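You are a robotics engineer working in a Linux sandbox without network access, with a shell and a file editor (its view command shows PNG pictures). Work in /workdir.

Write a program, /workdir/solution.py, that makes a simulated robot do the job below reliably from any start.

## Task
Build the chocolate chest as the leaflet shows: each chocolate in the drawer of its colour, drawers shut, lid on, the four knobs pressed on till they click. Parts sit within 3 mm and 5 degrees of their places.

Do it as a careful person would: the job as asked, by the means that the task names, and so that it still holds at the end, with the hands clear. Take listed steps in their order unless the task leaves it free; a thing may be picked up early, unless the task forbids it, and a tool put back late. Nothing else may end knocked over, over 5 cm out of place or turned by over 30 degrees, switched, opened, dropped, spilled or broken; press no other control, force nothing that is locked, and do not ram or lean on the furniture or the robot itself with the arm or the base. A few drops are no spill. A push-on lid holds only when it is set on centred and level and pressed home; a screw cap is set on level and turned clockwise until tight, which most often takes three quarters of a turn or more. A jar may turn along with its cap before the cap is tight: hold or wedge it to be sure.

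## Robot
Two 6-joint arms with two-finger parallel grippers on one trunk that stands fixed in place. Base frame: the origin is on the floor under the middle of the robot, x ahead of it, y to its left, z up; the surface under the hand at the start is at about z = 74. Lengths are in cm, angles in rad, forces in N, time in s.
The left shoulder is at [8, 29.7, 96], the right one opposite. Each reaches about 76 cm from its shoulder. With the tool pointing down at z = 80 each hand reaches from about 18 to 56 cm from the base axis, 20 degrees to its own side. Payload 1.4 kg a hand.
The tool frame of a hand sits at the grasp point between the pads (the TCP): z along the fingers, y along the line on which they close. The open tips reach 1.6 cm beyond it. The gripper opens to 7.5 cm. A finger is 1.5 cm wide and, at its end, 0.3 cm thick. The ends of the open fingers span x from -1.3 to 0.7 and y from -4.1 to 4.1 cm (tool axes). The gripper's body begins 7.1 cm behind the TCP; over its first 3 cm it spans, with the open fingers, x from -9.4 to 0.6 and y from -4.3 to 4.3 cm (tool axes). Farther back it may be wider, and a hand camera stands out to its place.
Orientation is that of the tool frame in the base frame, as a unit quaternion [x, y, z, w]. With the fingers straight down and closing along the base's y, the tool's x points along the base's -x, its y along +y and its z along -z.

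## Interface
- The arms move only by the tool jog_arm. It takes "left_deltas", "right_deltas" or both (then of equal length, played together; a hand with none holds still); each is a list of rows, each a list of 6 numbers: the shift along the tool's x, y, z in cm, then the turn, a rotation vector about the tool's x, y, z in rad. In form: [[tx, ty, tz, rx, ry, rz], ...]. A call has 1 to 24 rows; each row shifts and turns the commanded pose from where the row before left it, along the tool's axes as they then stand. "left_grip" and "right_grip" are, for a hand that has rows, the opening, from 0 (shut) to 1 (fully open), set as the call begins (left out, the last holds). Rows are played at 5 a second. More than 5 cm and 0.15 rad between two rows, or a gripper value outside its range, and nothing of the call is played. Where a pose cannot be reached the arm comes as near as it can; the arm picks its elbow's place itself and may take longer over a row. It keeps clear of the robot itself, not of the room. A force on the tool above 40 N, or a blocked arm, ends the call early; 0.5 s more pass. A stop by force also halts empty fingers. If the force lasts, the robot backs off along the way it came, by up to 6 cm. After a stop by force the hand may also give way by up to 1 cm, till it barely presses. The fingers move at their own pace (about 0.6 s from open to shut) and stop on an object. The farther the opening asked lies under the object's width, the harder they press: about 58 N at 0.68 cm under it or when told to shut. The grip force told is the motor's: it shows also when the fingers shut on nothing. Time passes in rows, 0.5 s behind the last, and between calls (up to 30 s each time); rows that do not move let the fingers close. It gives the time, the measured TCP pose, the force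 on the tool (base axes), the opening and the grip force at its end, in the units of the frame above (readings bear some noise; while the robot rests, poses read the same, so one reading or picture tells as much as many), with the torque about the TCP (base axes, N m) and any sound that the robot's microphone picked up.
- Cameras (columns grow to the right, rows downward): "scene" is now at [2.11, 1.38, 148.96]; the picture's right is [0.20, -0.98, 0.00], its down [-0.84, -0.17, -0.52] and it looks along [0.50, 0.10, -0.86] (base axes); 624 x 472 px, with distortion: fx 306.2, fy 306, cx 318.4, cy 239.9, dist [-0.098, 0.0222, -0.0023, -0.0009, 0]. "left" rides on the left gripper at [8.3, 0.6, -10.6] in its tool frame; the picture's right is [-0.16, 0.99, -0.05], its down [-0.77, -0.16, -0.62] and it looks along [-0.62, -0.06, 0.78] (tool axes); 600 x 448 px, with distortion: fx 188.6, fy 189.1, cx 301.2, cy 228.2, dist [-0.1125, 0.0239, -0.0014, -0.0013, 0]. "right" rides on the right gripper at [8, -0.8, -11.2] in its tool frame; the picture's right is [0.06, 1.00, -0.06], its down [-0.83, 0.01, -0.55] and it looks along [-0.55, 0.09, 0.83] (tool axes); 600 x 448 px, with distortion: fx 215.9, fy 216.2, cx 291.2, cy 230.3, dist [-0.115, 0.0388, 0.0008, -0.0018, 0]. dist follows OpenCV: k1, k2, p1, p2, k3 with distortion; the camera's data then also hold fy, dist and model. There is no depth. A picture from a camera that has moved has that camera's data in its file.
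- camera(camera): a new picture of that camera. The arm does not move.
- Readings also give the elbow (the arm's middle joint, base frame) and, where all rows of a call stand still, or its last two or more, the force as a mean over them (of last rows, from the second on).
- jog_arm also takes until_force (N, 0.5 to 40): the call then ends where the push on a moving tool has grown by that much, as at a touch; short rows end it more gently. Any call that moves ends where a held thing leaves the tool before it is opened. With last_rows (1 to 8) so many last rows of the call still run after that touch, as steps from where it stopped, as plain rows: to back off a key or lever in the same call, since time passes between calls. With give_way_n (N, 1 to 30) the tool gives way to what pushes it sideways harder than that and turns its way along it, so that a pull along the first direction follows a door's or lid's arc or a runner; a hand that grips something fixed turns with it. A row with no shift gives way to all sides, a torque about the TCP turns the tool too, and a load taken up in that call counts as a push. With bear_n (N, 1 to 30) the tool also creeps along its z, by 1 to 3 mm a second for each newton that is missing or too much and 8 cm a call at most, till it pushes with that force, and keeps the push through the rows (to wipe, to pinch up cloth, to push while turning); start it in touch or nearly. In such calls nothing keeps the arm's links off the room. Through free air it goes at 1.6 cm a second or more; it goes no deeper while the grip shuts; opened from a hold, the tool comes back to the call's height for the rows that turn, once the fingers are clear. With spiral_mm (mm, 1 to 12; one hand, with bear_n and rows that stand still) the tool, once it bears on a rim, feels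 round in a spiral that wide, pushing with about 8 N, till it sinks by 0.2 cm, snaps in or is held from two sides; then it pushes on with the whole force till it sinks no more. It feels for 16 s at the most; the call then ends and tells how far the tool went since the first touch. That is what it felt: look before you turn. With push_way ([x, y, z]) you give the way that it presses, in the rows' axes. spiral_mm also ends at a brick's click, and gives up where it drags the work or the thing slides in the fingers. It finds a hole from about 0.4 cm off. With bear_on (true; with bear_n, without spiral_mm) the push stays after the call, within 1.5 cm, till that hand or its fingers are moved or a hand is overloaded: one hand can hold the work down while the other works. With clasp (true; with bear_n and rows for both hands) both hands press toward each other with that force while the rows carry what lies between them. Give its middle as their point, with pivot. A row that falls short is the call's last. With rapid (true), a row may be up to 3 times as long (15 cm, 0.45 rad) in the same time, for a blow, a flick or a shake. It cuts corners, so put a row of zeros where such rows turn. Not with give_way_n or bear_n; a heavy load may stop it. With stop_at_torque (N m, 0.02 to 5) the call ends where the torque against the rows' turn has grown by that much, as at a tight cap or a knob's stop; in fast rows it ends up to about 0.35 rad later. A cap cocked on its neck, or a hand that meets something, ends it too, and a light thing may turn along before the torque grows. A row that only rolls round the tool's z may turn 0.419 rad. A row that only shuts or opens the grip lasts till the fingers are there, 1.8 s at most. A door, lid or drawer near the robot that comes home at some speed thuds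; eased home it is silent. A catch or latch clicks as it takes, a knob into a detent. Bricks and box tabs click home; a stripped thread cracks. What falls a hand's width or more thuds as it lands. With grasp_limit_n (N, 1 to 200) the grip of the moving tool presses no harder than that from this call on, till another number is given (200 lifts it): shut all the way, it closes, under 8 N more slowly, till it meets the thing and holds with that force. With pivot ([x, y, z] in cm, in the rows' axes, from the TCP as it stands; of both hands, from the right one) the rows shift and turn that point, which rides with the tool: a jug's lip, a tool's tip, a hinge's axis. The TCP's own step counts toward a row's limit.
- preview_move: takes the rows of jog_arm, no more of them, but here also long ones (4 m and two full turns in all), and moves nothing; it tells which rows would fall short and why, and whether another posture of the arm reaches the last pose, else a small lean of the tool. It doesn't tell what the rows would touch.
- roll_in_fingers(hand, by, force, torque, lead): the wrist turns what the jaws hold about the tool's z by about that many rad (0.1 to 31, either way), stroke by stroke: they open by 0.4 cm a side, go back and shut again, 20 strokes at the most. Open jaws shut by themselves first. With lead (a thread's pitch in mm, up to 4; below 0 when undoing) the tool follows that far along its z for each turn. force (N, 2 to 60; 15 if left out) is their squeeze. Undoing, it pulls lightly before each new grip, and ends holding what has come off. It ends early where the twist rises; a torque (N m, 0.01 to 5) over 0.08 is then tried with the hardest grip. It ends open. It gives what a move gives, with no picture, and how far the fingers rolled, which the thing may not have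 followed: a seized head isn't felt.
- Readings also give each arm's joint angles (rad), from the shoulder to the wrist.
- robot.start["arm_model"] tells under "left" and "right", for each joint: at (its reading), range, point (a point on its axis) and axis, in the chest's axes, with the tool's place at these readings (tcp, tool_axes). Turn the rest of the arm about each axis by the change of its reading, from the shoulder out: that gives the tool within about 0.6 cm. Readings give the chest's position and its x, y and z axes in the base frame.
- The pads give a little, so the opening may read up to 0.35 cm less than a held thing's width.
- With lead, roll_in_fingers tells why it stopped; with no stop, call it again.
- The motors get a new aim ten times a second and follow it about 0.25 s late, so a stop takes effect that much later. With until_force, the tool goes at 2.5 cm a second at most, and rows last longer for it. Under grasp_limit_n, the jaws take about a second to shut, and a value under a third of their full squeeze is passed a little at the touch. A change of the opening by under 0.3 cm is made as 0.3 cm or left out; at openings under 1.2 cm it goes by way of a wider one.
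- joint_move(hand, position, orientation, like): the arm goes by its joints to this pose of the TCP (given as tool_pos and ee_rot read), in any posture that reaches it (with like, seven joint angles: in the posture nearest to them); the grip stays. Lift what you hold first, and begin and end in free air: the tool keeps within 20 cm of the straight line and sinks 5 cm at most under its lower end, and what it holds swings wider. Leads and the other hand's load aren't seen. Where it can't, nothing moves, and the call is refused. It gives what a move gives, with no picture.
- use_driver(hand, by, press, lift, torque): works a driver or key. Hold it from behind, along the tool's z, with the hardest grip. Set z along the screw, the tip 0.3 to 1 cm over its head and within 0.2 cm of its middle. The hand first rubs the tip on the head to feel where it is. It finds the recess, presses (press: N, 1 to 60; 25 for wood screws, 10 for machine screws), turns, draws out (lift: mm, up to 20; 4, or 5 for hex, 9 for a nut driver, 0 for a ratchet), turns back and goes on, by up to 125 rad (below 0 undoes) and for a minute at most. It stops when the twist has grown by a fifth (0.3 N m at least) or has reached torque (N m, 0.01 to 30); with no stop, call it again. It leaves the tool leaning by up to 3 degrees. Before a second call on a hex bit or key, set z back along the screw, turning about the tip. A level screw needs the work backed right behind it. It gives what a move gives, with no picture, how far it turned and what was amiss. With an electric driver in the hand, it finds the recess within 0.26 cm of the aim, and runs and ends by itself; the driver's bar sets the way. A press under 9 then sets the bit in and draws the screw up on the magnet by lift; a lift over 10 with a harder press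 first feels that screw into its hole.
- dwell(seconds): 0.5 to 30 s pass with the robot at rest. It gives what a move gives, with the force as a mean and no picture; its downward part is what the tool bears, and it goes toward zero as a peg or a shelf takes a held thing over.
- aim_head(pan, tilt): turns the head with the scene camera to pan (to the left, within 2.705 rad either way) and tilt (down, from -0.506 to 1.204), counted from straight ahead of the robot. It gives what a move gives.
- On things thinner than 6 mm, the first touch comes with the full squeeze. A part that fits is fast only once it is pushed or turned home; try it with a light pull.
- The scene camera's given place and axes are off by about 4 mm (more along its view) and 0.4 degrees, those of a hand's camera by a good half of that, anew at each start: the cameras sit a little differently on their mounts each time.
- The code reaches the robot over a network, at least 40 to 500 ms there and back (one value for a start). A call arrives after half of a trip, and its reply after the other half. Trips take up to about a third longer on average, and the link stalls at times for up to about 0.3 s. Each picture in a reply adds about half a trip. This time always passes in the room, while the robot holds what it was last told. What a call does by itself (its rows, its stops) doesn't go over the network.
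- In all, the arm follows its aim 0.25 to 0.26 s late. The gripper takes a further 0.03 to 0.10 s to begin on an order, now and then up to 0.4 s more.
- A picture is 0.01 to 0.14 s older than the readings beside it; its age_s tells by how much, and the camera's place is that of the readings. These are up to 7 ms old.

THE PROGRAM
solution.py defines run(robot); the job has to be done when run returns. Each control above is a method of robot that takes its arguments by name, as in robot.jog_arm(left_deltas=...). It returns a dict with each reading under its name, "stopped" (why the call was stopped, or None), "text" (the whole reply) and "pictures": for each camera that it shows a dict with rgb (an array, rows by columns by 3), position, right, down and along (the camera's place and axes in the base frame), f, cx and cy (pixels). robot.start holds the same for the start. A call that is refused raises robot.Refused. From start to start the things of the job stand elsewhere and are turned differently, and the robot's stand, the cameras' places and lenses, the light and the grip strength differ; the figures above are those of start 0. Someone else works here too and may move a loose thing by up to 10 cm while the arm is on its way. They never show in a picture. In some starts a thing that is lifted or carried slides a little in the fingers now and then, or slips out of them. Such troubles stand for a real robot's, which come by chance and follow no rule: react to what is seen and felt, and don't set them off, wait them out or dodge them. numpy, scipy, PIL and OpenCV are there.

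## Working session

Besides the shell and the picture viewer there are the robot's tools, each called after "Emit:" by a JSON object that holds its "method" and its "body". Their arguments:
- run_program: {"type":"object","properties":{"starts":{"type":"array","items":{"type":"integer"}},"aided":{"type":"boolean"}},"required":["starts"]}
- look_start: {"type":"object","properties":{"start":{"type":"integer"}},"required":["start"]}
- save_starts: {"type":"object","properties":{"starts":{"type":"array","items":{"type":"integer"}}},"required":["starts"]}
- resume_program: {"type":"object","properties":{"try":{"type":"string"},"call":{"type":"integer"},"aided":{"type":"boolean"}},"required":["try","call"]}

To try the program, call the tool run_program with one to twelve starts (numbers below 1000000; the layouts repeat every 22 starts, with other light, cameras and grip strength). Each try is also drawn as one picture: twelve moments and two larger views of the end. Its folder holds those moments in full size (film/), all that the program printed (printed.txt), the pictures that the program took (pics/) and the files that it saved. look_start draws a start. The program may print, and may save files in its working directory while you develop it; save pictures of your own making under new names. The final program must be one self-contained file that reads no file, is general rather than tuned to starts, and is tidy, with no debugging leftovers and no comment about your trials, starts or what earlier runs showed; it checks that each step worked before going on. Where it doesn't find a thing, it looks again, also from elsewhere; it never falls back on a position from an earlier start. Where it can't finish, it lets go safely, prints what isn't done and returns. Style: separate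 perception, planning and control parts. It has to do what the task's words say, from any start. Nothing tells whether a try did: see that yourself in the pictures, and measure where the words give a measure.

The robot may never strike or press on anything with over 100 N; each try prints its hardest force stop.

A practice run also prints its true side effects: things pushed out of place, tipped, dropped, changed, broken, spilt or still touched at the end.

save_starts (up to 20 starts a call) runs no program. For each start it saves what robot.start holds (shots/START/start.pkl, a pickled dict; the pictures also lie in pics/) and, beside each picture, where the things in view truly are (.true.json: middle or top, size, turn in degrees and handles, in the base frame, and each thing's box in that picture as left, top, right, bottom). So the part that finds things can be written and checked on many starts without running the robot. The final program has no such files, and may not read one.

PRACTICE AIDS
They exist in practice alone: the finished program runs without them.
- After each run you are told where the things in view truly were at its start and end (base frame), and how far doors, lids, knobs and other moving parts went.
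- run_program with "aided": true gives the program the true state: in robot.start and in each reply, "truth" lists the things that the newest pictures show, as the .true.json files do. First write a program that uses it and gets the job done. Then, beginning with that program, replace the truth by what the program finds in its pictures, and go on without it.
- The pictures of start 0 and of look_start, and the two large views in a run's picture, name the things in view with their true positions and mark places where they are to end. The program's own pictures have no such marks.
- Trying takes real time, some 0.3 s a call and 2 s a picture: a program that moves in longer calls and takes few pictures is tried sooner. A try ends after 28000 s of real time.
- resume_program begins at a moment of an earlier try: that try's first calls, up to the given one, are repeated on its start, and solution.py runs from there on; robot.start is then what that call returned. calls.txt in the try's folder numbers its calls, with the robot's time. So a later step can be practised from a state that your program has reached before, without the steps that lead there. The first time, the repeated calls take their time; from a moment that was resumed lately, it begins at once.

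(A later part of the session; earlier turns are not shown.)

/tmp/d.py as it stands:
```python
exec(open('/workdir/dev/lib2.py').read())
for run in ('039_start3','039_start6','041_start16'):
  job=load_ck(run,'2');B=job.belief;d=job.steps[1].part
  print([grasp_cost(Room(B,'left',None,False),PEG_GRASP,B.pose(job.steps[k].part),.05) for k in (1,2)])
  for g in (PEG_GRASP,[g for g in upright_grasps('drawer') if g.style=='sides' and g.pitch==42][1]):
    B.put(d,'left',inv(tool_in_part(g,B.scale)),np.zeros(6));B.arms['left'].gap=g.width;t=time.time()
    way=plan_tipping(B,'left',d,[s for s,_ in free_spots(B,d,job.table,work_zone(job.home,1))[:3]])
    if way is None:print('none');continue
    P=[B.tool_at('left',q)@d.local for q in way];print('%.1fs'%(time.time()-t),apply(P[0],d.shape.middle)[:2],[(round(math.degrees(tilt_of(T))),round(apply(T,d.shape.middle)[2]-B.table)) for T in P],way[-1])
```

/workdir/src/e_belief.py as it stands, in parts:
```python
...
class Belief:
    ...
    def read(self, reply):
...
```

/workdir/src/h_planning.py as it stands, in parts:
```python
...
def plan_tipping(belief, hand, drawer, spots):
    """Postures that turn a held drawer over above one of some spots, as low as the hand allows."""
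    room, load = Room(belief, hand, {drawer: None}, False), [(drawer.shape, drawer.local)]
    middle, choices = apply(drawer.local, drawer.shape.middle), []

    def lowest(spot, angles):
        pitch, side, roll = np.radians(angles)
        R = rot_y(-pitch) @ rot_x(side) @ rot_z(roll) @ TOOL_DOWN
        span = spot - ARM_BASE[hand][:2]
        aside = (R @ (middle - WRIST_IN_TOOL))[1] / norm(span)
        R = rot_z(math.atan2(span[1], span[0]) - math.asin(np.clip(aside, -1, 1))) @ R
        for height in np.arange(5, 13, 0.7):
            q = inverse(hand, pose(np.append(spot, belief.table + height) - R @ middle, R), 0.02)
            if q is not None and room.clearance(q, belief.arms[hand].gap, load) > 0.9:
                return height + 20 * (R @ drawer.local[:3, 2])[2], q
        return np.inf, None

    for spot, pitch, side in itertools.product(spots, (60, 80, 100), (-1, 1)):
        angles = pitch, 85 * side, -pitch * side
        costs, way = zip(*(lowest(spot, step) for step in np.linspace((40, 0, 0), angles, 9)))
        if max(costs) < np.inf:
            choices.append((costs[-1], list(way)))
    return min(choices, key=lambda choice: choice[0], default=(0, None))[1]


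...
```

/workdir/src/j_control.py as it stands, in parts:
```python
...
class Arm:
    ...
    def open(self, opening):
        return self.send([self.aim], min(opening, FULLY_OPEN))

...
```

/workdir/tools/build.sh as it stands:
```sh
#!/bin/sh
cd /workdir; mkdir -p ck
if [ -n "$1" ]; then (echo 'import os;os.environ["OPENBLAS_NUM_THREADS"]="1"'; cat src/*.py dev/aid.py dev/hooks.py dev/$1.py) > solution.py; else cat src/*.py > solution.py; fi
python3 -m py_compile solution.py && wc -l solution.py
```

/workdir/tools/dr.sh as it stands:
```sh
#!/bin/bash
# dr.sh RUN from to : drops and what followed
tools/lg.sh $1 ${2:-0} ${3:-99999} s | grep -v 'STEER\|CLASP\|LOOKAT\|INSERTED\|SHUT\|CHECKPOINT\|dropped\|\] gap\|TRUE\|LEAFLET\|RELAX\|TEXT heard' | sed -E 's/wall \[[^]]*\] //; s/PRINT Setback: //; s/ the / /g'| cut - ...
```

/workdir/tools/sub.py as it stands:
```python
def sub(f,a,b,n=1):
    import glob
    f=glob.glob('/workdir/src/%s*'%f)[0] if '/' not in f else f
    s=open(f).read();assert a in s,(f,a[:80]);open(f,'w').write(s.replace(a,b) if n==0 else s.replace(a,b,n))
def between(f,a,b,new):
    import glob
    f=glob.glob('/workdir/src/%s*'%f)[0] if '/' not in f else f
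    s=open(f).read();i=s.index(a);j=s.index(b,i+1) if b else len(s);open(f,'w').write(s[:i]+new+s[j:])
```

```bash
cd /workdir && cat src/m_job.py src/l_fitting.py
```

```text
# =============================================================================
# The job
# =============================================================================

Step = namedtuple("Step", "part parent seat way")
TRIES = 10
OTHER_GAZES = (dict(pan=0.15, tilt=0.65), dict(pan=0.6, tilt=0.8), dict(pan=-0.25, tilt=0.8))


class Builder(Fitter):
    def __init__(self, robot):
        super().__init__(robot)
        self.steps, self.divider_kept = [], False

    def prepare(self):
        """Read the leaflet, find the parts and learn the errors of both arms."""
        for hand in HANDS:
            self.arms[hand].sweep([PARKED[hand]])
        self.steps = self.leaflet_steps(self.read_order())
        self.survey()
        for hand in HANDS:
            self.calibrate(self.use(hand))

    def read_order(self):
        votes = Counter()
        for gaze in (OVERVIEW, *OTHER_GAZES):
            self.link.call("aim_head", **gaze)
            votes.update(read_leaflet(self.view("scene")))
            (order, best), (_, second) = votes.most_common(2)
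            if best > 1.15 * second:
                self.link.call("aim_head", **OVERVIEW)
                return order
        raise Trouble("the leaflet cannot be read")

    def leaflet_steps(self, order):
        """What the leaflet shows, in its order; `order` gives each bay's colour."""
        def frame_step(part):
            return Step(part, self.carcass, SEATS[part.kind], WAYS_IN[part.kind])

        def row_steps(bays, way):
            return ([Step(self.drawers[order[bay]], self.carcass, BAYS[bay], way) for bay in bays]
                    + [Step(self.chocolates[order[bay]], self.drawers[order[bay]], CUP,
                            WAYS_IN["chocolate"]) for bay in bays])

        return [frame_step(self.divider), *row_steps((1, 0), WAYS_IN["lower drawer"]),
                frame_step(self.shelf), *row_steps((3, 2), WAYS_IN["upper drawer"]),
                frame_step(self.lid),
                *(Step(knob, self.drawers[order[bay]], PEG, WAYS_IN["knob"])
                  for knob, bay in zip(self.knobs, (1, 0, 3, 2)))]

    def make_room(self, wanted):
        """Have the chest stand at its building place, with nothing but `wanted` near its front."""
        belief, chest = self.belief, self.carcass
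        self.locate(chest)
        if self.home is None:
            self.home = plan_home(belief, chest, self.table)
        self.home[2, 3] = belief.table
        astray = (np.array(separation(belief.pose(chest), self.home)) > (2.5, 0.2)).any()
        astray &= self.lid.parent is not chest
        place, margin = (self.home, 2.0) if astray else (belief.pose(chest), 1.0)
        for part in in_the_way(belief, chest, place, margin):
            if part is not self.stand and (astray or part is not wanted):
                self.move(part, self.stations(part))
        if astray:
            self.move(chest, [(self.home, 0)])

    def fit(self, step):
        part = step.part
        for earlier in self.steps[:[s.part for s in self.steps].index(part)]:
            if earlier.part.parent is not earlier.parent:
                self.fit(earlier)
        self.locate(part)
        self.make_room(part)
        if part is self.divider and part.parent is None and tilt_of(self.belief.pose(part)) > 1.2:
            self.hold_out(part)
        if not (self.sits(step) or step.way.push and part.parent is step.parent):
            self.insert(step)
        if step.way.push:
            self.push_home(step)
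        if not self.sits(step):
            part.tumbled = part.kind == "chocolate"
            raise Trouble(f"the {part.name} does not sit right")

    def check_front(self):
        """Look at the finished chest, and put right what has moved."""
        arm, chest = self.use("left"), self.carcass
        lookout = pose((0, -8.5, 10.5), tool_axes(QUARTER, rad(35)))
        self.go_to_chest(arm, self.belief.pose(chest) @ lookout, FULLY_OPEN)
        self.watch(arm, self.lid, *self.drawers.values())
        for step in self.steps:
            if step.part.kind in ("drawer", "lid") and not self.sits(step):
                self.fit(step)

    def recover(self):
        """Empty the hands and see anew where everything is.

        The divider cannot stand by itself, so it gets a second chance in the hand.
        """
        for arm in self.arms.values():
            if arm.holding() is self.divider:
                self.divider_kept = not self.divider_kept
                if self.divider_kept:
                    continue
            if arm.holding():
                self.put_aside(arm)
        self.survey()
        for part in self.belief.parts:
            if part.tumbled:
                self.locate(part)

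    def persist(self, action, *arguments):
        """Try again after a setback, or after a picture that the fitting could make nothing of."""
        for attempt in range(TRIES):
            try:
                if attempt and self.steps:
                    self.recover()
                return action(*arguments)
            except (Trouble, ValueError, ArithmeticError, cv2.error) as trouble:
                print(f"Setback: {trouble}.")
        raise Trouble("too many setbacks in one step")

    def build(self):
        self.persist(self.prepare)
        for step in self.steps:
            self.persist(self.fit, step)
        self.persist(self.check_front)

    def clear_hands(self):
        for arm in self.arms.values():
            with suppress(Trouble):
                if arm.holding():
                    self.put_aside(arm)
        with suppress(Trouble):
            self.park()


def run(robot):
    builder = Builder(robot)
    try:
        builder.build()
        print("The chest is built.")
    except Trouble as trouble:
        missing = [step.part.name for step in builder.steps if not builder.sits(step)]
        print(f"Stopped: {trouble}. Not done: {', '.join(missing) or 'the checks'}.")
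    finally:
        builder.clear_hands()


# =============================================================================
# Skills 3: fitting parts into the chest
# =============================================================================

PRESS_FORCES = (4, 7, 10, 14, 18, 23, 29)


class Fitter(Worker):
    def place_on(self, parent, local):
        return self.belief.pose(parent) @ self.belief.scaled(local)

    def watch(self, arm, part, *others):
        view = self.look(arm, part, *others, self.carcass)
        if part.parent == arm.hand:
            self.check_hold(arm, part, view)
        if view.denies(self.carcass) and not track_part(view, self.carcass, 2.0):
            raise Trouble("the chest is not where it was")
        return view

    def go_to_chest(self, arm, tool, opening=None):
        """Travel to the chest, and make sure that nobody has moved it meanwhile."""
        chest, before = self.carcass, self.belief.pose(self.carcass)
        self.go(arm, tool, opening)
        view = self.look(arm, chest, *filter(None, [arm.holding()]))
        if (view.denies(chest) and not track_part(view, chest, 2.0)
                or separation(before, self.belief.pose(chest))[0] > 1.5):
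            self.survey()
            raise Trouble("the chest has been moved")

    def look_from_side(self, arm, plate):
        """A hand sees a plate that it holds only edge on, so the other hand looks at its face."""
        helper, T = self.arms[other(arm.hand)], self.belief.pose(plate)
        q = plan_view(self.belief, helper.hand, T[:3, 3] + Z, 29, along=T[:3, 0])
        if q is not None and helper.travel(q, FULLY_OPEN):
            self.belief.loosen(plate, freedom(plate) * 0.3)
            self.look(helper, plate, self.carcass)
        self.park([helper.hand])

    def steer(self, arm, part, parent, local, points, step):
        """Move, look and correct till points of the held part are where `local` puts them."""
        def goal():
            place = self.place_on(parent, local)
            tool = place @ inv(part.local)
            return tool, gauge(tool, apply(place, points * self.belief.scale),
                               self.belief.pose(parent)[:3, :3], step.tolerance)

        chest = self.belief.pose(self.carcass)
        for _ in range(4 if step.free else 2):
            tool, care = goal()
            if step.free:
                arm.trim(tool, care * 1.2)
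            else:
                arm.glide([tool], step=0.35, care=care)
            self.watch(arm, part, parent)
            if arm.miss(*goal()) < 1:
                return True
            if separation(chest, self.belief.pose(self.carcass))[0] > 0.35:
                return False
        return step.free and arm.miss(*goal()) < 2.5

    def guide(self, arm, step, aim, turn):
        """Lead a held part through the stages of its way; False where it catches."""
        part, parent = step.part, step.parent
        self.watch(arm, part, parent)
        if part is self.divider:
            self.look_from_side(arm, part)
        if part.kind == "knob":
            self.back_chest(parent)
        self.link.clicks, points = 0, apply(inv(turn), step.way.points)
        through = all(self.steer(arm, part, parent, aim @ stage_.offset @ turn, points, stage_)
                      for stage_ in step.way.stages[1:])
        if part.kind != "knob":
            return through
        part.fast = (through or self.link.clicks > 0) and self.press_home(arm, part, parent)
        return part.fast

    def insert(self, step):
        """Fetch a part and put it into its seat; where it catches, draw back and aim anew."""
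        belief, part, parent, seat, way = self.belief, *step
        seating = plan_seating(belief, part, self.place_on(parent, seat), way)
        arm = self.fetch(part, lambda hand, grasp: seating(hand, grasp)[0])
        turn = seating(arm.hand, arm.grasp)[1]

        def tool_at(stage_):
            return self.place_on(parent, seat @ stage_.offset @ turn) @ inv(part.local)

        self.go_to_chest(arm, tool_at(way.stages[0]))
        rest = belief.scaled(seat) @ pose(R=rot_z(yaw_of(turn)))
        part.haunt, is_in = (parent, rest), False
        for step_aside in (0, 1, -1, 2, -2):
            try:
                is_in = self.guide(arm, step, seat @ pose(way.doubt * step_aside), turn)
            finally:
                if not is_in and arm.holding():
                    arm.glide([tool_at(stage_) for stage_ in way.stages[1::-1]])
            if is_in:
                short = (inv(self.place_on(parent, seat)) @ belief.pose(part))[1, 3]
                self.let_go(arm, part, parent, shifted(rest, Y * short * (part.kind == "drawer")),
                            way.spare, way.retreat)
                return self.check_seat(arm, part)
        raise Trouble(f"the {part.name} does not go in")

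    def check_seat(self, arm, part):
        """Look at a part that has been let go; from above, if it does not show from here."""
        view = self.watch(arm, part, part.parent)
        if not view.confirms(part):
            view = self.inspect(part, hand=arm.hand, along=Z)
        if view.denies(part) and view.fits[part].fill < 0.8:
            self.belief.lose(part)
            raise Trouble(f"the {part.name} has not stayed in its seat")

    def back_chest(self, drawer):
        """Set the right hand's fingertips against the back wall, behind a drawer's peg."""
        belief, arm, chest = self.belief, self.arms["right"], self.carcass
        tool, opening = plan_backing(belief, chest, drawer)
        if tool is None:
            raise Trouble("the right hand does not get behind the chest")
        if (np.array(separation(arm.tool, belief.pose(chest) @ tool)) > (1.5, 0.1)).any():
            self.go(arm, belief.pose(chest) @ shifted(tool, 1.2 * Y), opening)
        self.look(arm, chest)
        arm.glide([belief.pose(chest) @ shifted(tool, -0.05 * Y)], step=0.4)
        self.look(arm, chest)

    def press_home(self, arm, knob, drawer):
        """Press a knob against the backing hand, ever harder till it clicks.

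        If no click is heard, a light pull tells: a knob that is fast takes the drawer along.
        """
        backer, push = self.arms["right"], self.belief.pose(self.carcass)[:3, 1]
        rest = {arm: arm.q, backer: backer.q}
        for force in PRESS_FORCES:
            if self.link.clicks or not clasp(rest, {arm: push * force, backer: -push * force}):
                break
        clasp(rest, dict.fromkeys(rest, np.zeros(3)))
        if self.link.clicks:
            return True
        arm.glide([shifted(arm.tool, -0.9 * push)], step=0.3)
        self.watch(arm, knob, drawer)
        return separation(self.belief.pose(knob), self.place_on(drawer, PEG))[0] < 0.15

    def push_home(self, step):
        """Push a part that lies in the chest to the back, with both fingertips."""
        belief, arm, part, push = self.belief, self.use("left"), step.part, step.way.push
        seat = belief.scaled(step.seat)
        tips = seat @ pose(push.point * belief.scale, tool_axes(QUARTER, rad(44)))

        def tool(ahead, up=0.0):
            return belief.pose(self.carcass) @ shifted(tips, (0, ahead, up)) @ pose((0.6, 0, -FINGER_TIP))

        for beyond in (0.15, 0.3, 0.45):
            start = min(part.local[1, 3] - seat[1, 3], 0) - 1.2
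            start -= 1.9 * any(kin.kind == "knob" for kin in belief.family(part))
            self.go(arm, tool(start), push.opening)
            arm.trim(tool(start), tool_gauge(tool(start), (0.1 + 0.1 * push.opening, ) * 2 + (0.3,)))
            arm.glide([tool(beyond)], step=0.35, care=tool_gauge(tool(beyond), 0.2))
            belief.put(part, self.carcass, seat, freedom(part) * 0.2)
            arm.glide([tool(start), tool(start - 0.5, 3.0)], step=1.5)
            self.go(arm, belief.pose(self.carcass) @ seat @ push.lookout, FULLY_OPEN)
            self.check_seat(arm, part)
            if self.sits(step):
                return
        belief.attach(part, None)
        raise Trouble(f"the {part.name} does not go home")

    def sits(self, step):
        """Whether a part was in its seat when last seen. It cannot be too deep or too far back."""
        part = step.part
        off = inv(self.belief.scaled(step.seat)) @ part.local
        distance = norm(np.clip(off[:3, 3], (-1, -1, 0), (1, part.is_round, 1)))
        return (part.located and part.parent is step.parent and not part.tumbled
                and (part.fast or part.kind != "knob")
                and distance < (0.18 if step.way.push else 0.28) and tilt_of(off) < rad(4)
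                and norm(off[:3, 3]) < 0.6)
```

```bash
cd /workdir && python3 - <<'E'
exec(open('tools/sub.py').read())
sub('h_','''itertools.product(spots, (60, 80, 100), (-1, 1)):
        angles = pitch, 85 * side, -pitch * side''','''itertools.product(spots, (-20, 0, 20), (-1, 1)):
        angles = pitch, 85 * side, -(90 + pitch) * side''')
E
cat dev/lib2.py; tools/build.sh x11; python3 /tmp/d.py
```

```text
import os
os.environ['OPENBLAS_NUM_THREADS']='1'
import pickle,glob,json,time,sys
for f in sorted(glob.glob('/workdir/src/*.py')): exec(compile(open(f).read(),f,'exec'))
exec(compile(open('/workdir/dev/aid.py').read(),'/workdir/dev/aid.py','exec'))
def from_truth(s):
    st=pickle.load(open('/workdir/shots/%d/start.pkl'%s,'rb'));B=Belief(st);seen=[];P={}
    tr=[]
    for f in sorted(glob.glob('/workdir/shots/%d/pics/*.true.json'%s)):
        t=json.load(open(f));tr+=t.get('things',t) if isinstance(t,dict) else t
    B['scale'][0]=truth_scale(tr);L=parse_truth(tr);B['table'][0]=np.median([T[2,3] for k,T,t in L])
    for k,T,t in L:
        if (k,t['centre']) in seen:continue
        seen.append((k,t['centre']));p=B.add_part(*k.split()[::-1]);P[k if k!='knob' else 'knob%d'%sum(a=='knob' for a,_ in seen)]=p
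        T=T.copy();T[2,3]=STAND_FLOOR*(k=='divider');B.put(p,None,T,np.zeros(6))
        if k=='divider':P['stand']=B.add_part('stand');B.put(P['stand'],None,shifted(T,-Z*STAND_FLOOR),np.zeros(6))
    for h in HANDS:B.arms[h].q=PARKED[h]
    return B,P
TABLE=np.array([[16,-42],[95,-42],[95,75],[16,75]],'f4')
def load_ck(run,name):
    run=sorted(glob.glob('/workdir/runs/%s*'%run))[0]
    t=[l for l in open(run+'/log.txt') if l.strip().endswith('CHECKPOINT '+name)][-1];t=float(t.split()[1][:-2])
    class U(pickle.Unpickler):
        def persistent_load(s,n):return globals()[n]
    for f in sorted(glob.glob('/workdir/ck/*.pkl'),key=lambda f:(round(abs(float(os.path.basename(f).split('_')[0])-t)-.01),abs(os.path.getmtime(f)-os.path.getmtime(run+'/log.txt')))):
        job,n,_=U(open(f,'rb')).load()
        if n==name:
            for p in job.belief.parts:p.shape=shape_of(p.kind,p.flavour)
            return job
def picture(run,c):
    d=pickle.load(open(run+'/ov/%03d.pkl'%c,'rb'));cam,gain,told,mat,gap,items=d[:6]
    js={f:json.load(open(f)) for f in glob.glob(run+'/pics/*%s.json'%cam) if c<=int(os.path.basename(f).split('_')[0])<c*1.3+20}
    f=min([f for f in js if norm(np.array(js[f]['position'])-told[:3,3])<0.05],key=lambda f:abs(int(cv2.imread(f[:-4]+'png').sum(dtype='i8'))-d[6]))
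    shot=dict(js[f]);shot['rgb']=cv2.imread(f[:-4]+'png')[...,::-1];shot.setdefault('f',shot.get('fx'))
    L=Lens(shot);L.gain=gain;return L,L.develop(shot['rgb']),mat,items
_ST=None
class Old(View):
    def bodies(s):return {**View.bodies(s),**s.extra}
@lru_cache(maxsize=3)
def _index(run):return [(f,np.array(json.load(open(f))['position'])) for f in glob.glob(run+'/pics/*.json') if 'true' not in f]
_LENS={}
def old_view(run,c):
    global _ST
    run='/workdir/runs/'+run;d=pickle.load(open(run+'/ov/%03d.pkl'%c,'rb'));cam,gain,told,mat,gap,items,sm,C,truth=d
    f=min([f for f,p in _index(run) if cam in os.path.basename(f) and norm(p-told[:3,3])<0.05],key=lambda f:abs(int(cv2.imread(f[:-4]+'png').sum(dtype='i8'))-sm))
    shot=json.load(open(f));shot['rgb']=cv2.imread(f[:-4]+'png')[...,::-1];shot.setdefault('f',shot.get('fx'))
    if (run,cam) not in _LENS:_LENS[run,cam]=Lens(shot)
    L=_LENS[run,cam];L.gain=gain
    _ST=_ST or pickle.load(open('/workdir/shots/0/start.pkl','rb'));B=Belief(_ST)
    for h in HANDS:B.arms[h].q=PARKED[h]
    B['table'][0]=(C@mat)[2,3]-MAT;B.loosen('table',[0.02],0);B.loosen('scale',[0.002],0);B.loosen('scene',[.08]*3+[.003]*3,0)
    v=Old(B,'scene',L,shot);v.told=C;v.extra={};v.P={};v.cam=cam;v.truth=parse_truth(truth or []);v.was={}
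    for k,T,s,good,fitted,foc in items:
        if isinstance(k,str):v.extra['own']=(gripper_shape(round(max(gap,0)*50)/50),T,1);continue
        B['scale'][0]=s;p=B.add_part(*k);B.put(p,None,shifted(C@T,-Z*B.table),ON_TABLE*.05);n=p.name
        while n in v.P:n+='+'
        v.P[n]=p;v.was[p]=(good,fitted,foc)
    return v
3168 solution.py
[np.float64(1.528261537722011), np.float64(1.5181983748479562)]
0.7s [52.21 16.67] [(5, 4), (19, 4), (36, 5), (53, 6), (71, 6), (87, 5), (103, 5), (116, 8), (128, 8)] [ 0.13  1.01  0.1  -1.46 -1.48  1.92]
0.7s [52.21 16.68] [(5, 4), (19, 4), (36, 5), (53, 5), (71, 6), (87, 5), (103, 6), (116, 10), (128, 10)] [ 0.11  1.02  0.08 -1.45 -1.48  1.92]
[np.float64(1.1935210490977701), np.float64(1.1949553679789027)]
0.5s [48.53 38.21] [(1, 5), (15, 5), (32, 5), (49, 6), (66, 6), (83, 6), (99, 8), (114, 9), (127, 10)] [-0.31  0.98  0.1  -0.72  1.48 -1.22]
0.5s [48.54 38.19] [(1, 5), (15, 5), (32, 5), (49, 6), (66, 6), (83, 6), (99, 9), (114, 10), (127, 11)] [-0.28  0.99  0.07 -0.71  1.48 -1.22]
[np.float64(1.308272663186985), np.float64(1.3088730282327254)]
0.5s [50.26 25.26] [(3, 4), (19, 4), (36, 5), (54, 6), (71, 6), (87, 6), (102, 6), (116, 7), (127, 7)] [ 0.33  0.95  0.32 -1.62 -1.48  1.92]
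0.5s [50.25 25.2 ] [(3, 4), (19, 4), (36, 5), (54, 5), (71, 6), (87, 6), (102, 7), (116, 9), (127, 9)] [ 0.31  0.96  0.3  -1.61 -1.48  1.92]
```

```bash
cd /workdir && python3 tools/lint.py | grep -v 'unused local' | head -20; cat dev/x11.py; cat dev/x3.py; for s in 15 16 17; do echo == $s; grep -n "CHECKPOINT\|DROP" runs/041_start$s/log.txt | cut -c1-150 | head -24; done
```

```text
unused globals ['PALETTE', '_', 'grid', 'overlay', 'truth_scale']
unused methods ['persistent_id', 'persistent_load'] unused attrs []
unknown attrs ['play']
long lines 84 276
KINDS=('drawer','chocolate','shelf','lid','knob')
_gtc=Fitter.go_to_chest;DROPPED=set()
def go_to_chest(s,arm,tool,opening=None):
    p=arm.holding()
    if p and p.kind in KINDS and p not in DROPPED:
        DROPPED.add(p);rng=np.random.default_rng(int(SPY.clock*100));sweep=Arm.sweep
        def sw(a,postures,opening=None,step=3.2):
            aims=[]
            for q in postures:aims+=a.steps(aims[-1] if aims else a.aim,q,step)
            n=max(1,int(rng.uniform(.1,.95)*len(aims)));a.send(aims[:n]);a.send((aims[n:]+aims[-1:])[:1],max(a.gap,0)+1.3)
            log('DROP',p.name,where(s.belief,p));s.belief.lose(p);raise Trouble('dropped '+p.name)
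        Arm.sweep=sw
        try:s.go(arm,tool,opening)
        finally:Arm.sweep=sweep
    return _gtc(s,arm,tool,opening)
Fitter.go_to_chest=go_to_chest
def experiment(job,name):
    if name is None:
        job.persist(job.prepare);log(job.belief.scale,job.belief.table);checkpoint(job,'-1')
    try:
        for n,step in list(enumerate(job.steps))[int(name)+1 if name else 0:]:
            try:job.persist(job.fit,step)
            except Trouble:
                if not step.part.is_round:raise
                print('SKIP',step.part.name);job.clear_hands();step.part.tumbled=False
            checkpoint(job,str(n))
        job.persist(job.check_front);[true_seat(job,s) for s in job.steps];print('DONE')
    except Trouble as t:print(t)
    job.clear_hands()
TRIES=4
_print=(lambda f:lambda *a,**k:f(*a,**k) if 'file' in k or str(a[0]).startswith(('cpu','Trace')) else None)(_print)
def experiment(job,name):
    if name is None:
        job.persist(job.prepare);log(job.belief.scale,job.belief.table);checkpoint(job,'-1')
    try:
        for n,step in list(enumerate(job.steps))[int(name)+1 if name else 0:]:
            job.persist(job.fit,step);checkpoint(job,str(n))
        job.persist(job.check_front);[true_seat(job,s) for s in job.steps];print('DONE')
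    except Trouble as t:print(t)
    job.clear_hands()
TRIES=5
== 15
14:[42 72s] CHECKPOINT -1
90:[147 225s] CHECKPOINT 0
98:[161 243s] DROP purple drawer [57.9 10.1  8.6] -100 up [-0. -0.  1.]
159:[228 351s] CHECKPOINT 1
198:[289 451s] DROP green drawer [50.5 25.5 12.6] -49 up [-0.  -0.2  1. ]
271:[375 618s] CHECKPOINT 2
279:[390 646s] DROP purple chocolate [41.3 -2.6 13.7] 22 up [ 0.  -0.1  1. ]
354:[493 849s] CHECKPOINT 3
383:[535 922s] DROP green chocolate [45.8 17.9 13. ] 29 up [-0.  0.  1.]
429:[584 988s] CHECKPOINT 4
439:[597 1008s] DROP shelf [43.1 21.6 13. ] 29 up [-0.   0.1  1. ]
481:[640 1068s] CHECKPOINT 5
492:[656 1094s] DROP blue drawer [38.2  3.6 13. ] -130 up [-0. -0.  1.]
== 16
14:[44 77s] CHECKPOINT -1
169:[262 533s] CHECKPOINT 0
180:[279 559s] DROP green drawer [39.1  2.5  9.4] -122 up [-0. -0.  1.]
313:[446 854s] CHECKPOINT 1
321:[462 874s] DROP blue drawer [45.7 20.1  4.6] -88 up [-0. -0.  1.]
368:[516 953s] CHECKPOINT 2
379:[534 987s] DROP green chocolate [39.6 -4.6 12.7] 32 up [-0.  -0.1  1. ]
454:[627 1190s] CHECKPOINT 3
463:[640 1211s] DROP blue chocolate [42.6 -2.8 10.1] 28 up [ 0.1 -0.1  1. ]
505:[699 1328s] CHECKPOINT 4
531:[739 1390s] DROP shelf [ 35.3 -19.6  11.7] 31 up [-0.  0.  1.]
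604:[812 1497s] CHECKPOINT 5
627:[855 1573s] DROP red drawer [33.7  0.2 10.9] -132 up [0. 0. 1.]
674:[908 1653s] CHECKPOINT 6
684:[923 1674s] DROP purple drawer [56.4  6.6 14.4] -110 up [-0. -0.  1.]
745:[991 1770s] CHECKPOINT 7
754:[1005 1793s] DROP red chocolate [40.  -4.8 11.9] -26 up [ 0. -0.  1.]
813:[1072 1957s] CHECKPOINT 8
824:[1087 1983s] DROP purple chocolate [44.2 -0.2  9.7] 47 up [ 0. -0.  1.]
902:[1179 2209s] CHECKPOINT 9
912:[1194 2233s] DROP lid [45.1 11.3 13.2] 41 up [-0.   0.2  1. ]
964:[1247 2308s] CHECKPOINT 10
973:[1262 2330s] DROP knob [39.7 12.3  6. ] -26 up [0.4 0.1 0.9]
1400:[1716 2953s] CHECKPOINT 11
== 17
14:[41 66s] CHECKPOINT -1
98:[160 226s] CHECKPOINT 0
108:[174 246s] DROP blue drawer [42.7 14.   4.8] -129 up [-0.  -0.1  1. ]
153:[227 314s] CHECKPOINT 1
162:[244 337s] DROP green drawer [53.1 27.6  9.6] -113 up [ 0. -0.  1.]
207:[295 408s] CHECKPOINT 2
229:[331 453s] DROP blue chocolate [42.4  2.6 10.2] 35 up [-0.  -0.1  1. ]
281:[386 529s] CHECKPOINT 3
291:[400 551s] DROP green chocolate [43.7  2.  10.4] -55 up [0.1 0.1 1. ]
366:[491 718s] CHECKPOINT 4
377:[506 742s] DROP shelf [47.3 41.  10.4] 109 up [-0.  0.  1.]
434:[568 860s] CHECKPOINT 5
442:[582 880s] DROP red drawer [45.5 41.3  9. ] -71 up [ 0. -0.  1.]
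489:[636 955s] CHECKPOINT 6
499:[651 976s] DROP purple drawer [47.1 14.   9.6] -106 up [ 0. -0.  1.]
547:[709 1056s] CHECKPOINT 7
572:[747 1105s] DROP red chocolate [41.3  6.6 10.1] 38 up [ 0.  -0.1  1. ]
618:[799 1181s] CHECKPOINT 8
644:[835 1233s] DROP purple chocolate [34.6 11.9  8.9] 2 up [0.  0.1 1. ]
650:[839 1243s] CHECKPOINT 9
658:[852 1262s] DROP lid [46.2 -7.8  9.5] 82 up [0.  0.1 1. ]
```

```bash
cd /workdir && cat dev/hooks.py | head -150; cat tools/dr.py; df -h /workdir | tail -1
```

```text
import pickle,os,time,sys,traceback
class Spy:
    def __init__(s,robot):s.r=robot;s.start=robot.start;s.Refused=robot.Refused;s.n=0;s.clock=robot.start.get('clock',0);s.truth=None
    def __getattr__(s,k):
        if k.startswith('__'):raise AttributeError(k)
        def f(**kw):
            s.n+=1
            try:r=getattr(s.r,k)(**kw)
            except s.Refused as e:s.n-=1;log('REFUSED',k,e);raise
            s.clock=r.get('clock',s.clock);s.truth=r.get('truth',s.truth) if k=='camera' else s.truth
            if k!='camera':s.last=r
            if k=='camera':s.sum=int(np.asarray(r['pictures'][kw['camera']]['rgb']).sum(dtype='i8'))
            if r.get('stopped'):log('STOP',r['stopped'][:150])
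            extra=[l for l in r['text'].split('\n') if l and not l.startswith(('clock','left','right','chest','head'))]
            if extra and k!='camera' and not r.get('stopped') and not (len(extra)==1 and 'stops so far' in extra[0]):log('TEXT',' | '.join(extra)[:260])
            return r
        return f
SPY=None
def log(*a):
    with open('log.txt','a') as f:print('[%d %.0fs]'%(SPY.n,SPY.clock),*[round(float(x),2) if isinstance(x,(float,np.floating)) else x for x in a],file=f)
def mm(T):return (untwist(T)*([10]*3+[57.3]*3)).round(1)
_track=track
def track(view,focus=(),**kw):
    B=view.belief;C0=view.camera()[0];before={p:p.local.copy() for p in focus}
    _track(view,focus,**kw)
    if view.name!='scene':
        log('look',view.name[0],mm(inv(C0)@view.camera()[0]),sum(f.good for f in view.fits.values()),*['| %s %s'%(p.name,'%d %.2f %.2f %.2f %s'%(f.good,f.support,f.fill,f.shown,mm(inv(before[p])@p.local)) if (f:=view.fits.get(p)) else 'unseen') for p in dict.fromkeys(focus)])
    dump(view,focus)
def dump(view,focus):
    B=view.belief;os.makedirs('ov',exist_ok=True)
    placed=view.bodies()
    pickle.dump((view.name,view.lens.gain,view.told,inv(view.camera()[0])@pose(Z*(B.table+MAT)),B.arms[view.name].gap if view.name!='scene' else 0,
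        [((k.kind,k.flavour) if isinstance(k,Part) else k,T,s,view.confirms(k),k in view.fits,k in focus) for k,(sh,T,s) in placed.items() if isinstance(k,Part) or k==view.name],SPY.sum,view.camera()[0],SPY.truth),open('ov/%03d.pkl'%SPY.n,'wb'))
def wrap_method(cls,name,pre=None,post=None):
    f=getattr(cls,name)
    def g(s,*a,**k):
        if pre:pre(s,*a,**k)
        r=f(s,*a,**k)
        if post:post(s,r,*a,**k)
        return r
    g.__name__=name;setattr(cls,name,g)
wrap_method(Worker,'approach',lambda s,a,p,g:log('PICK',p.name,a.hand,g.style,g.point,g.pitch,round(57.3*norm(rot_log(g.lean))),'at',where(s.belief,p)))
wrap_method(Worker,'take_hold',lambda s,a,p,g:log('gap',a.gap,'of',g.width*s.belief.scale,SPY.last[a.hand+'_grasp_force']))
wrap_method(Worker,'set_down',lambda s,a,p,T:log('SETDOWN',p.name,T[:2,3].round(),round(math.degrees(yaw_of(T))),T[2,:3].round(1)))
wrap_method(Observer,'survey',None,lambda s,r:log('SURVEY missing',[p.name for p in s.belief.parts if not p.located],'wall',s.belief.walls[0],'off',offs(s.belief)))
wrap_method(Observer,'look_at',lambda s,p,*a,**k:log('LOOKAT',p.round()))
def where(B,p):
    T=B.pose(p);return '%s %d up %s'%((T[:3,3]-Z*B.table).round(1),math.degrees(yaw_of(T)),T[2,:3].round(1))
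def offs(B):
    L=parse_truth(SPY.truth or []);out=[]
    for p in B.located():
        m=apply(B.pose(p),p.shape.middle*B.scale);c=[(norm(m-t['centre']),T) for k,T,t in L if k==p.name]
        if c:
            d,T=min(c,key=lambda x:x[0]);a=0 if p.is_round else abs(math.degrees(wrap(yaw_of(T)-yaw_of(B.pose(p)),math.pi*(1+(p.kind=='carcass')))))
            if d>1.5 or a>12:out.append('%s %.1f %d'%(p.name,d,a))
    return out
_mo=make_out
def make_out(view,part,table):
    t=time.process_time();r=_mo(view,part,table);seen={}
    for g in sorted(part.glimpses[0] if part.glimpses else [],key=lambda g:-g.score):seen.setdefault('askew' if g.askew else '%d%d%d'%tuple(g.pose[2,:3].round()),round(float(g.score),2))
    m=apply(view.belief.pose(part),part.shape.middle);tr=sorted([(round(float(norm(m-t['centre'])),1),t['yaw'],t['tilt']) for k,T,t in parse_truth(SPY.truth or []) if k==part.name])[:1]
    log('FIND',part.name,r,*([view.fits[part].merit,where(view.belief,part)] if r else []),*['%s:%s'%x for x in seen.items()],'%.0fs'%(time.process_time()-t),'true',*tr)
    dump(view,[part])
    return r
def true_seat(job,step):
    L=parse_truth(SPY.truth or []);B=job.belief;C=[T for k,T,t in L if k=='carcass']
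    if not C:return
    want=B.scaled(step.seat) if step.parent is job.carcass else B.scaled([s.seat for s in job.steps if s.part is step.parent][0])@B.scaled(step.seat)
    want=apply(want,step.part.shape.middle*B.scale)
    c=[((apply(inv(C[0]),t['centre'])-want)*10,t['tilt']) for k,T,t in L if k==step.part.name]
    if c:e,t=min(c,key=lambda x:norm(x[0]));log('TRUE',step.part.name,e.round(1),t)
def _steer(s,r,arm,p,par,local,pts,step):
    pl=s.place_on(par,local);R=s.belief.pose(par)[:3,:3];k=s.belief.scale
    e=(apply(s.belief.pose(p),pts*k)-apply(pl,pts*k))@R*10
    log('STEER',p.name,step.offset[1:3,3],r,e[0].round(1),e[-1].round(1),'F',np.round(SPY.last[arm.hand+'_ft_force']))
wrap_method(Fitter,'steer',None,_steer)
wrap_method(Fitter,'insert',None,lambda s,r,st:log('INSERTED',st.part.name,mm(inv(s.belief.scaled(st.seat))@st.part.local)))
wrap_method(Fitter,'push_home',None,lambda s,r,st:log('SHUT',st.part.name,mm(inv(s.belief.scaled(st.seat))@st.part.local)))
wrap_method(Builder,'fit',None,lambda s,r,st:true_seat(s,st))
wrap_method(Arm,'relax',lambda s:log('RELAX',s.hand,((s.aim-s.q)*1000).round()))
def _glide(s,r,poses,*a,**k):
    q=s.motors(poses[-1])
    log('  glide',s.hand[0],r,'left',mm(inv(poses[-1])@s.tool),'aim-q',((s.aim-s.q)*1000).round().astype(int),'way',getattr(s,'way',np.zeros(6)).astype(int),'dq',None if q is None else ((q-s.q)*1000).round().astype(int),'q2 %.2f'%s.q[2])
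wrap_method(Arm,'glide',None,_glide)
wrap_method(Arm,'nudge',None,lambda s,r,T,c:_glide(s,'nudge',[T]))
_print=print
def print(*a,**k):
    if 'file' not in k:
        log('PRINT',*a)
        if sys.exception() and not isinstance(sys.exception(),Trouble):log('EXC',traceback.format_exc())
    _print(*a,**k)
def checkpoint(job,name):
    job.arms['left'].send([job.arms['left'].aim]);job.link.robot=None
    class P(pickle.Pickler):
        def persistent_id(s,o):
            return o.__name__ if isinstance(o,type) and globals().get(o.__name__) is o and (o is Step or o.__module__==Part.__module__) else None
    f='/workdir/ck/%.1f_%.2f.pkl'%(SPY.clock,SPY.last['left_tool_pos'][0]);P(open(f,'wb')).dump((job,name,SPY.n))
    job.link.robot=SPY
    log('CHECKPOINT',name)
def refresh(job):
    for p in job.belief.parts:p.shape=shape_of(p.kind,p.flavour);[p.__dict__.setdefault(k,v) for k,v in vars(Part(p.kind,p.flavour)).items()]
    d=[s.part.flavour for s in job.steps if s.part.kind=='drawer'];job.steps=job.leaflet_steps([d[1],d[0],d[3],d[2]])
def restore(robot):
    import glob
    class U(pickle.Unpickler):
        def persistent_load(s,n):return globals()[n]
    key=lambda f:(lambda c,x:abs(c-robot.start['clock'])+5*abs(x-robot.start['left_tool_pos'][0]))(*map(float,os.path.basename(f)[:-4].split('_')))
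    f=min(sorted(glob.glob('/workdir/ck/*.pkl'),key=os.path.getmtime)[::-1],key=key);job,name,SPY.n=U(open(f,'rb')).load();log('RESTORED',f,name,key(f))
    job.link.robot=SPY;refresh(job)
    return job,name
def run(robot):
    global SPY
    SPY=Spy(robot);t0=time.process_time()
    job,name=restore(robot) if robot.start.get('clock',0)>1 else (Builder(SPY),None)
    try:experiment(job,name)
    except Exception:
        log(traceback.format_exc());_print(traceback.format_exc()[-700:])
    _print('cpu %.0f calls %d'%(time.process_time()-t0,SPY.n))
_clasp=clasp
def clasp(rest,forces):
    r=_clasp(rest,forces);log('CLASP',norm(list(forces.values())[0]),r,next(iter(rest)).link.clicks,*[mm(inv(forward(a.hand,q))@forward(a.hand,a.q)) for a,q in rest.items()]);return r
_rl=read_leaflet
def read_leaflet(v):
    r=_rl(v);log('LEAFLET',[(''.join(c[0] for c in o),round(s,2)) for o,s in Counter(r).most_common(2)]);return r
# dr.py RUN [from to] : drops and what followed, compact
import sys,re,subprocess
a=sys.argv[1:]+['0','99999'][len(sys.argv)-2:]
L=subprocess.run(['tools/dr.sh',*a,'220'],capture_output=True,text=True).stdout.split('\n');out=[];last=None;on=len(sys.argv)>2
for l in L:
    m=re.match(r'\[(\d+)\] (\S+) ?(.*)',l)
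    if not m:continue
    n,k,r=m.groups();r=re.sub(r'(red|green|blue|purple) (d|c)\w+',lambda m:m[1][0]+m[2].upper(),r).replace(' up [0 0 1]','')
    if k=='DROP' or 'held thing left' in r:on=True;out.append('\n')
    if not on or k=='SURVEY':continue
    if k=='FIND':
        t=re.search(r'true \((.*)\)',r);t=t[1].replace(',','').replace('.0 ',' ') if t else ''
        s=re.sub(r'( -?[01]-?[01]-?[01]:\S+| askew:\S+)* \d+s true.*','',r).split(' ',2)
        key=(s[0],s[1],re.sub(r'.*\] -?\d+','',s[2],count=1) if 'up' not in s[-1] and len(s)>2 else s[-1].split('up')[-1],t.split()[1:])
        if key==last:out.append('"');continue
        last=key;out.append('%s:F %s T(%s)'%(n,s[-1],t));continue
    if k=='PICK':r=re.sub(r' at .*','',r).replace('left','L').replace('right','R');r=re.sub(r'round \[[^]]*\] ','',r)
    else:last=None
    out.append('%s:%s %s'%(n,k,r[:70]))
print(' | '.join(out).replace('| "','"'))
/dev/vda        252G  5.1G   77G   7% /
```

Emit:
{"method": "resume_program", "body": {"try": "041_start15", "call": 375, "aided": true}}

```text
start 15: the program ran to its end; ended at 1982 s after 421 calls; force stops 0; side effects: none; picture: runs/042_start15/film.png
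truly, at the start (base frame, cm): chest carcass middle [44.9, 6.1, 78.5], turned 135.0 degrees; gold divider middle [66.3, 35.9, 76.4], turned -15.0 degrees; white shelf insert middle [39.0, 29.5, 76.0], turned -161.0 degrees; gold bow lid middle [36.7, -31.0, 75.7], turned 134.0 degrees; green paper drawer middle [48.7, 18.8, 75.7], turned 72.0 degrees; green foil chocolate middle [64.4, -2.6, 75.3], turned 23.0 degrees; purple paper drawer middle [59.3, 11.3, 75.7], turned -98.0 degrees; purple foil chocolate middle [46.7, -16.2, 75.3], turned -10.0 degrees; red paper drawer middle [52.4, 26.6, 75.7], turned 77.0 degrees; red foil chocolate middle [38.8, -22.9, 75.3], turned 109.0 degrees; blue paper drawer middle [60.8, 25.2, 75.7], turned -115.0 degrees; blue foil chocolate middle [43.6, -22.3, 75.3], turned -178.0 degrees; gold drawer knob middle [37.2, -4.6, 75.1], turned -76.0 degrees; gold drawer knob middle [44.6, -7.9, 75.1], turned 42.0 degrees; gold drawer knob middle [60.4, 1.3, 75.1], turned -138.0 degrees; gold drawer knob middle [56.7, -7.7, 75.1], turned 18.0 degrees
truly, at the end (base frame, cm): chest carcass middle [41.6, 0.6, 78.5], turned -129.0 degrees; gold divider middle [41.8, 0.5, 76.6], turned -130.0 degrees; white shelf insert middle [39.0, 29.5, 76.0], turned -161.0 degrees; gold bow lid middle [36.7, -31.0, 75.7], turned 134.0 degrees; green paper drawer middle [50.6, 12.6, 76.9], turned -180.0 degrees; green foil chocolate middle [50.0, 15.7, 75.3], turned -101.0 degrees; purple paper drawer middle [39.6, -1.6, 76.5], turned -130.0 degrees; purple foil chocolate middle [40.0, -1.8, 76.3], turned 9.0 degrees; red paper drawer middle [52.4, 26.7, 75.7], turned 78.0 degrees; red foil chocolate middle [38.8, -22.9, 75.3], turned 109.0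 degrees; blue paper drawer middle [60.8, 25.2, 75.7], turned -115.0 degrees; blue foil chocolate middle [43.6, -22.3, 75.3], turned -178.0 degrees; gold drawer knob middle [31.4, 18.0, 75.1], turned -46.0 degrees; gold drawer knob middle [29.1, -10.3, 75.1], turned 41.0 degrees; gold drawer knob middle [60.4, 1.3, 75.1], turned -138.0 degrees; gold drawer knob middle [56.7, -7.7, 75.1], turned 18.0 degrees
cpu 719 calls 796
```

```bash
cd /workdir; python3 tools/dr.py 042_start15
```

```text
 | 393:DROP pC [47.4 -16.1 10.1] 3 | 400:F 1.8 [47.3 -16.2 0] 0 T(0.5 -10 0) " | 403:PICK pC R 10 0 " " | 436:PICK carcass R 42 0 | 449:SETDOWN carcass [42 1] -129 [0 0 1] | 459:PICK gC R 42 0 | 473:SETDOWN gC [46 18] 0 [0 0 1] | 486:PICK gC L 10 0 | 
 | 499:DROP gC [44.1 3.6 13.4] -98 up [0 0.1 1] | 508:PICK gD L peg [0 -4.45 1.45] 42 0 | 546:SETDOWN gD [50 16] 180 [0 0 1] | 567:F False T(11.6 -180 68) | 570:F 1.37 [51.2 12.6 0] 178 T(1.4 -180 68) | 573:F False T(1.4 -180 68) " " " " " | 593:F 1.28 [51.6 14.9 0] -4 T(2.6 -180 68) | 596:F False T(3.4 -180 68) | 596:green drawer is not to be seen. | 604:F False T(3.4 -180 68) " " " " " " | 625:F 1.34 [51.6 15 0] 174 T(3.1 -180 68) | 628:F False T(3.1 -180 68) | 628:green drawer is not to be seen. | 636:F False T(3.1 -180 68) " " " " " " | 658:F 1.31 [51.6 15 0] -4 T(2.6 -180 68) | 661:F False T(2.6 -180 68) | 661:green drawer is not to be seen. | 661:PRINT SKIP gC | 669:F False T(2.6 -180 68) " " " " " " | 691:F 1.27 [51.6 15 0] -4 T(2.6 -180 68) | 694:F False T(2.6 -180 68) | 694:green drawer is not to be seen. | 702:F False T(2.6 -180 68) " " " " " " | 724:F 1.31 [51.6 15 0] 174 T(3.1 -180 68) | 727:F False T(3.1 -180 68) | 727:green drawer is not to be seen. | 735:F False T(3.1 -180 68) " " " " " " | 757:F 1.31 [51.6 14.9 0] -4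 T(2.6 -180 68) | 760:F False T(2.6 -180 68) | 760:green drawer is not to be seen. | 768:F False T(2.6 -180 68) " " " " " " | 790:F 1.28 [51.6 15 0] -4 T(2.6 -180 68) | 793:F False T(2.6 -180 68) | 793:green drawer is not to be seen. | 793:PRINT too many setbacks in one step
```

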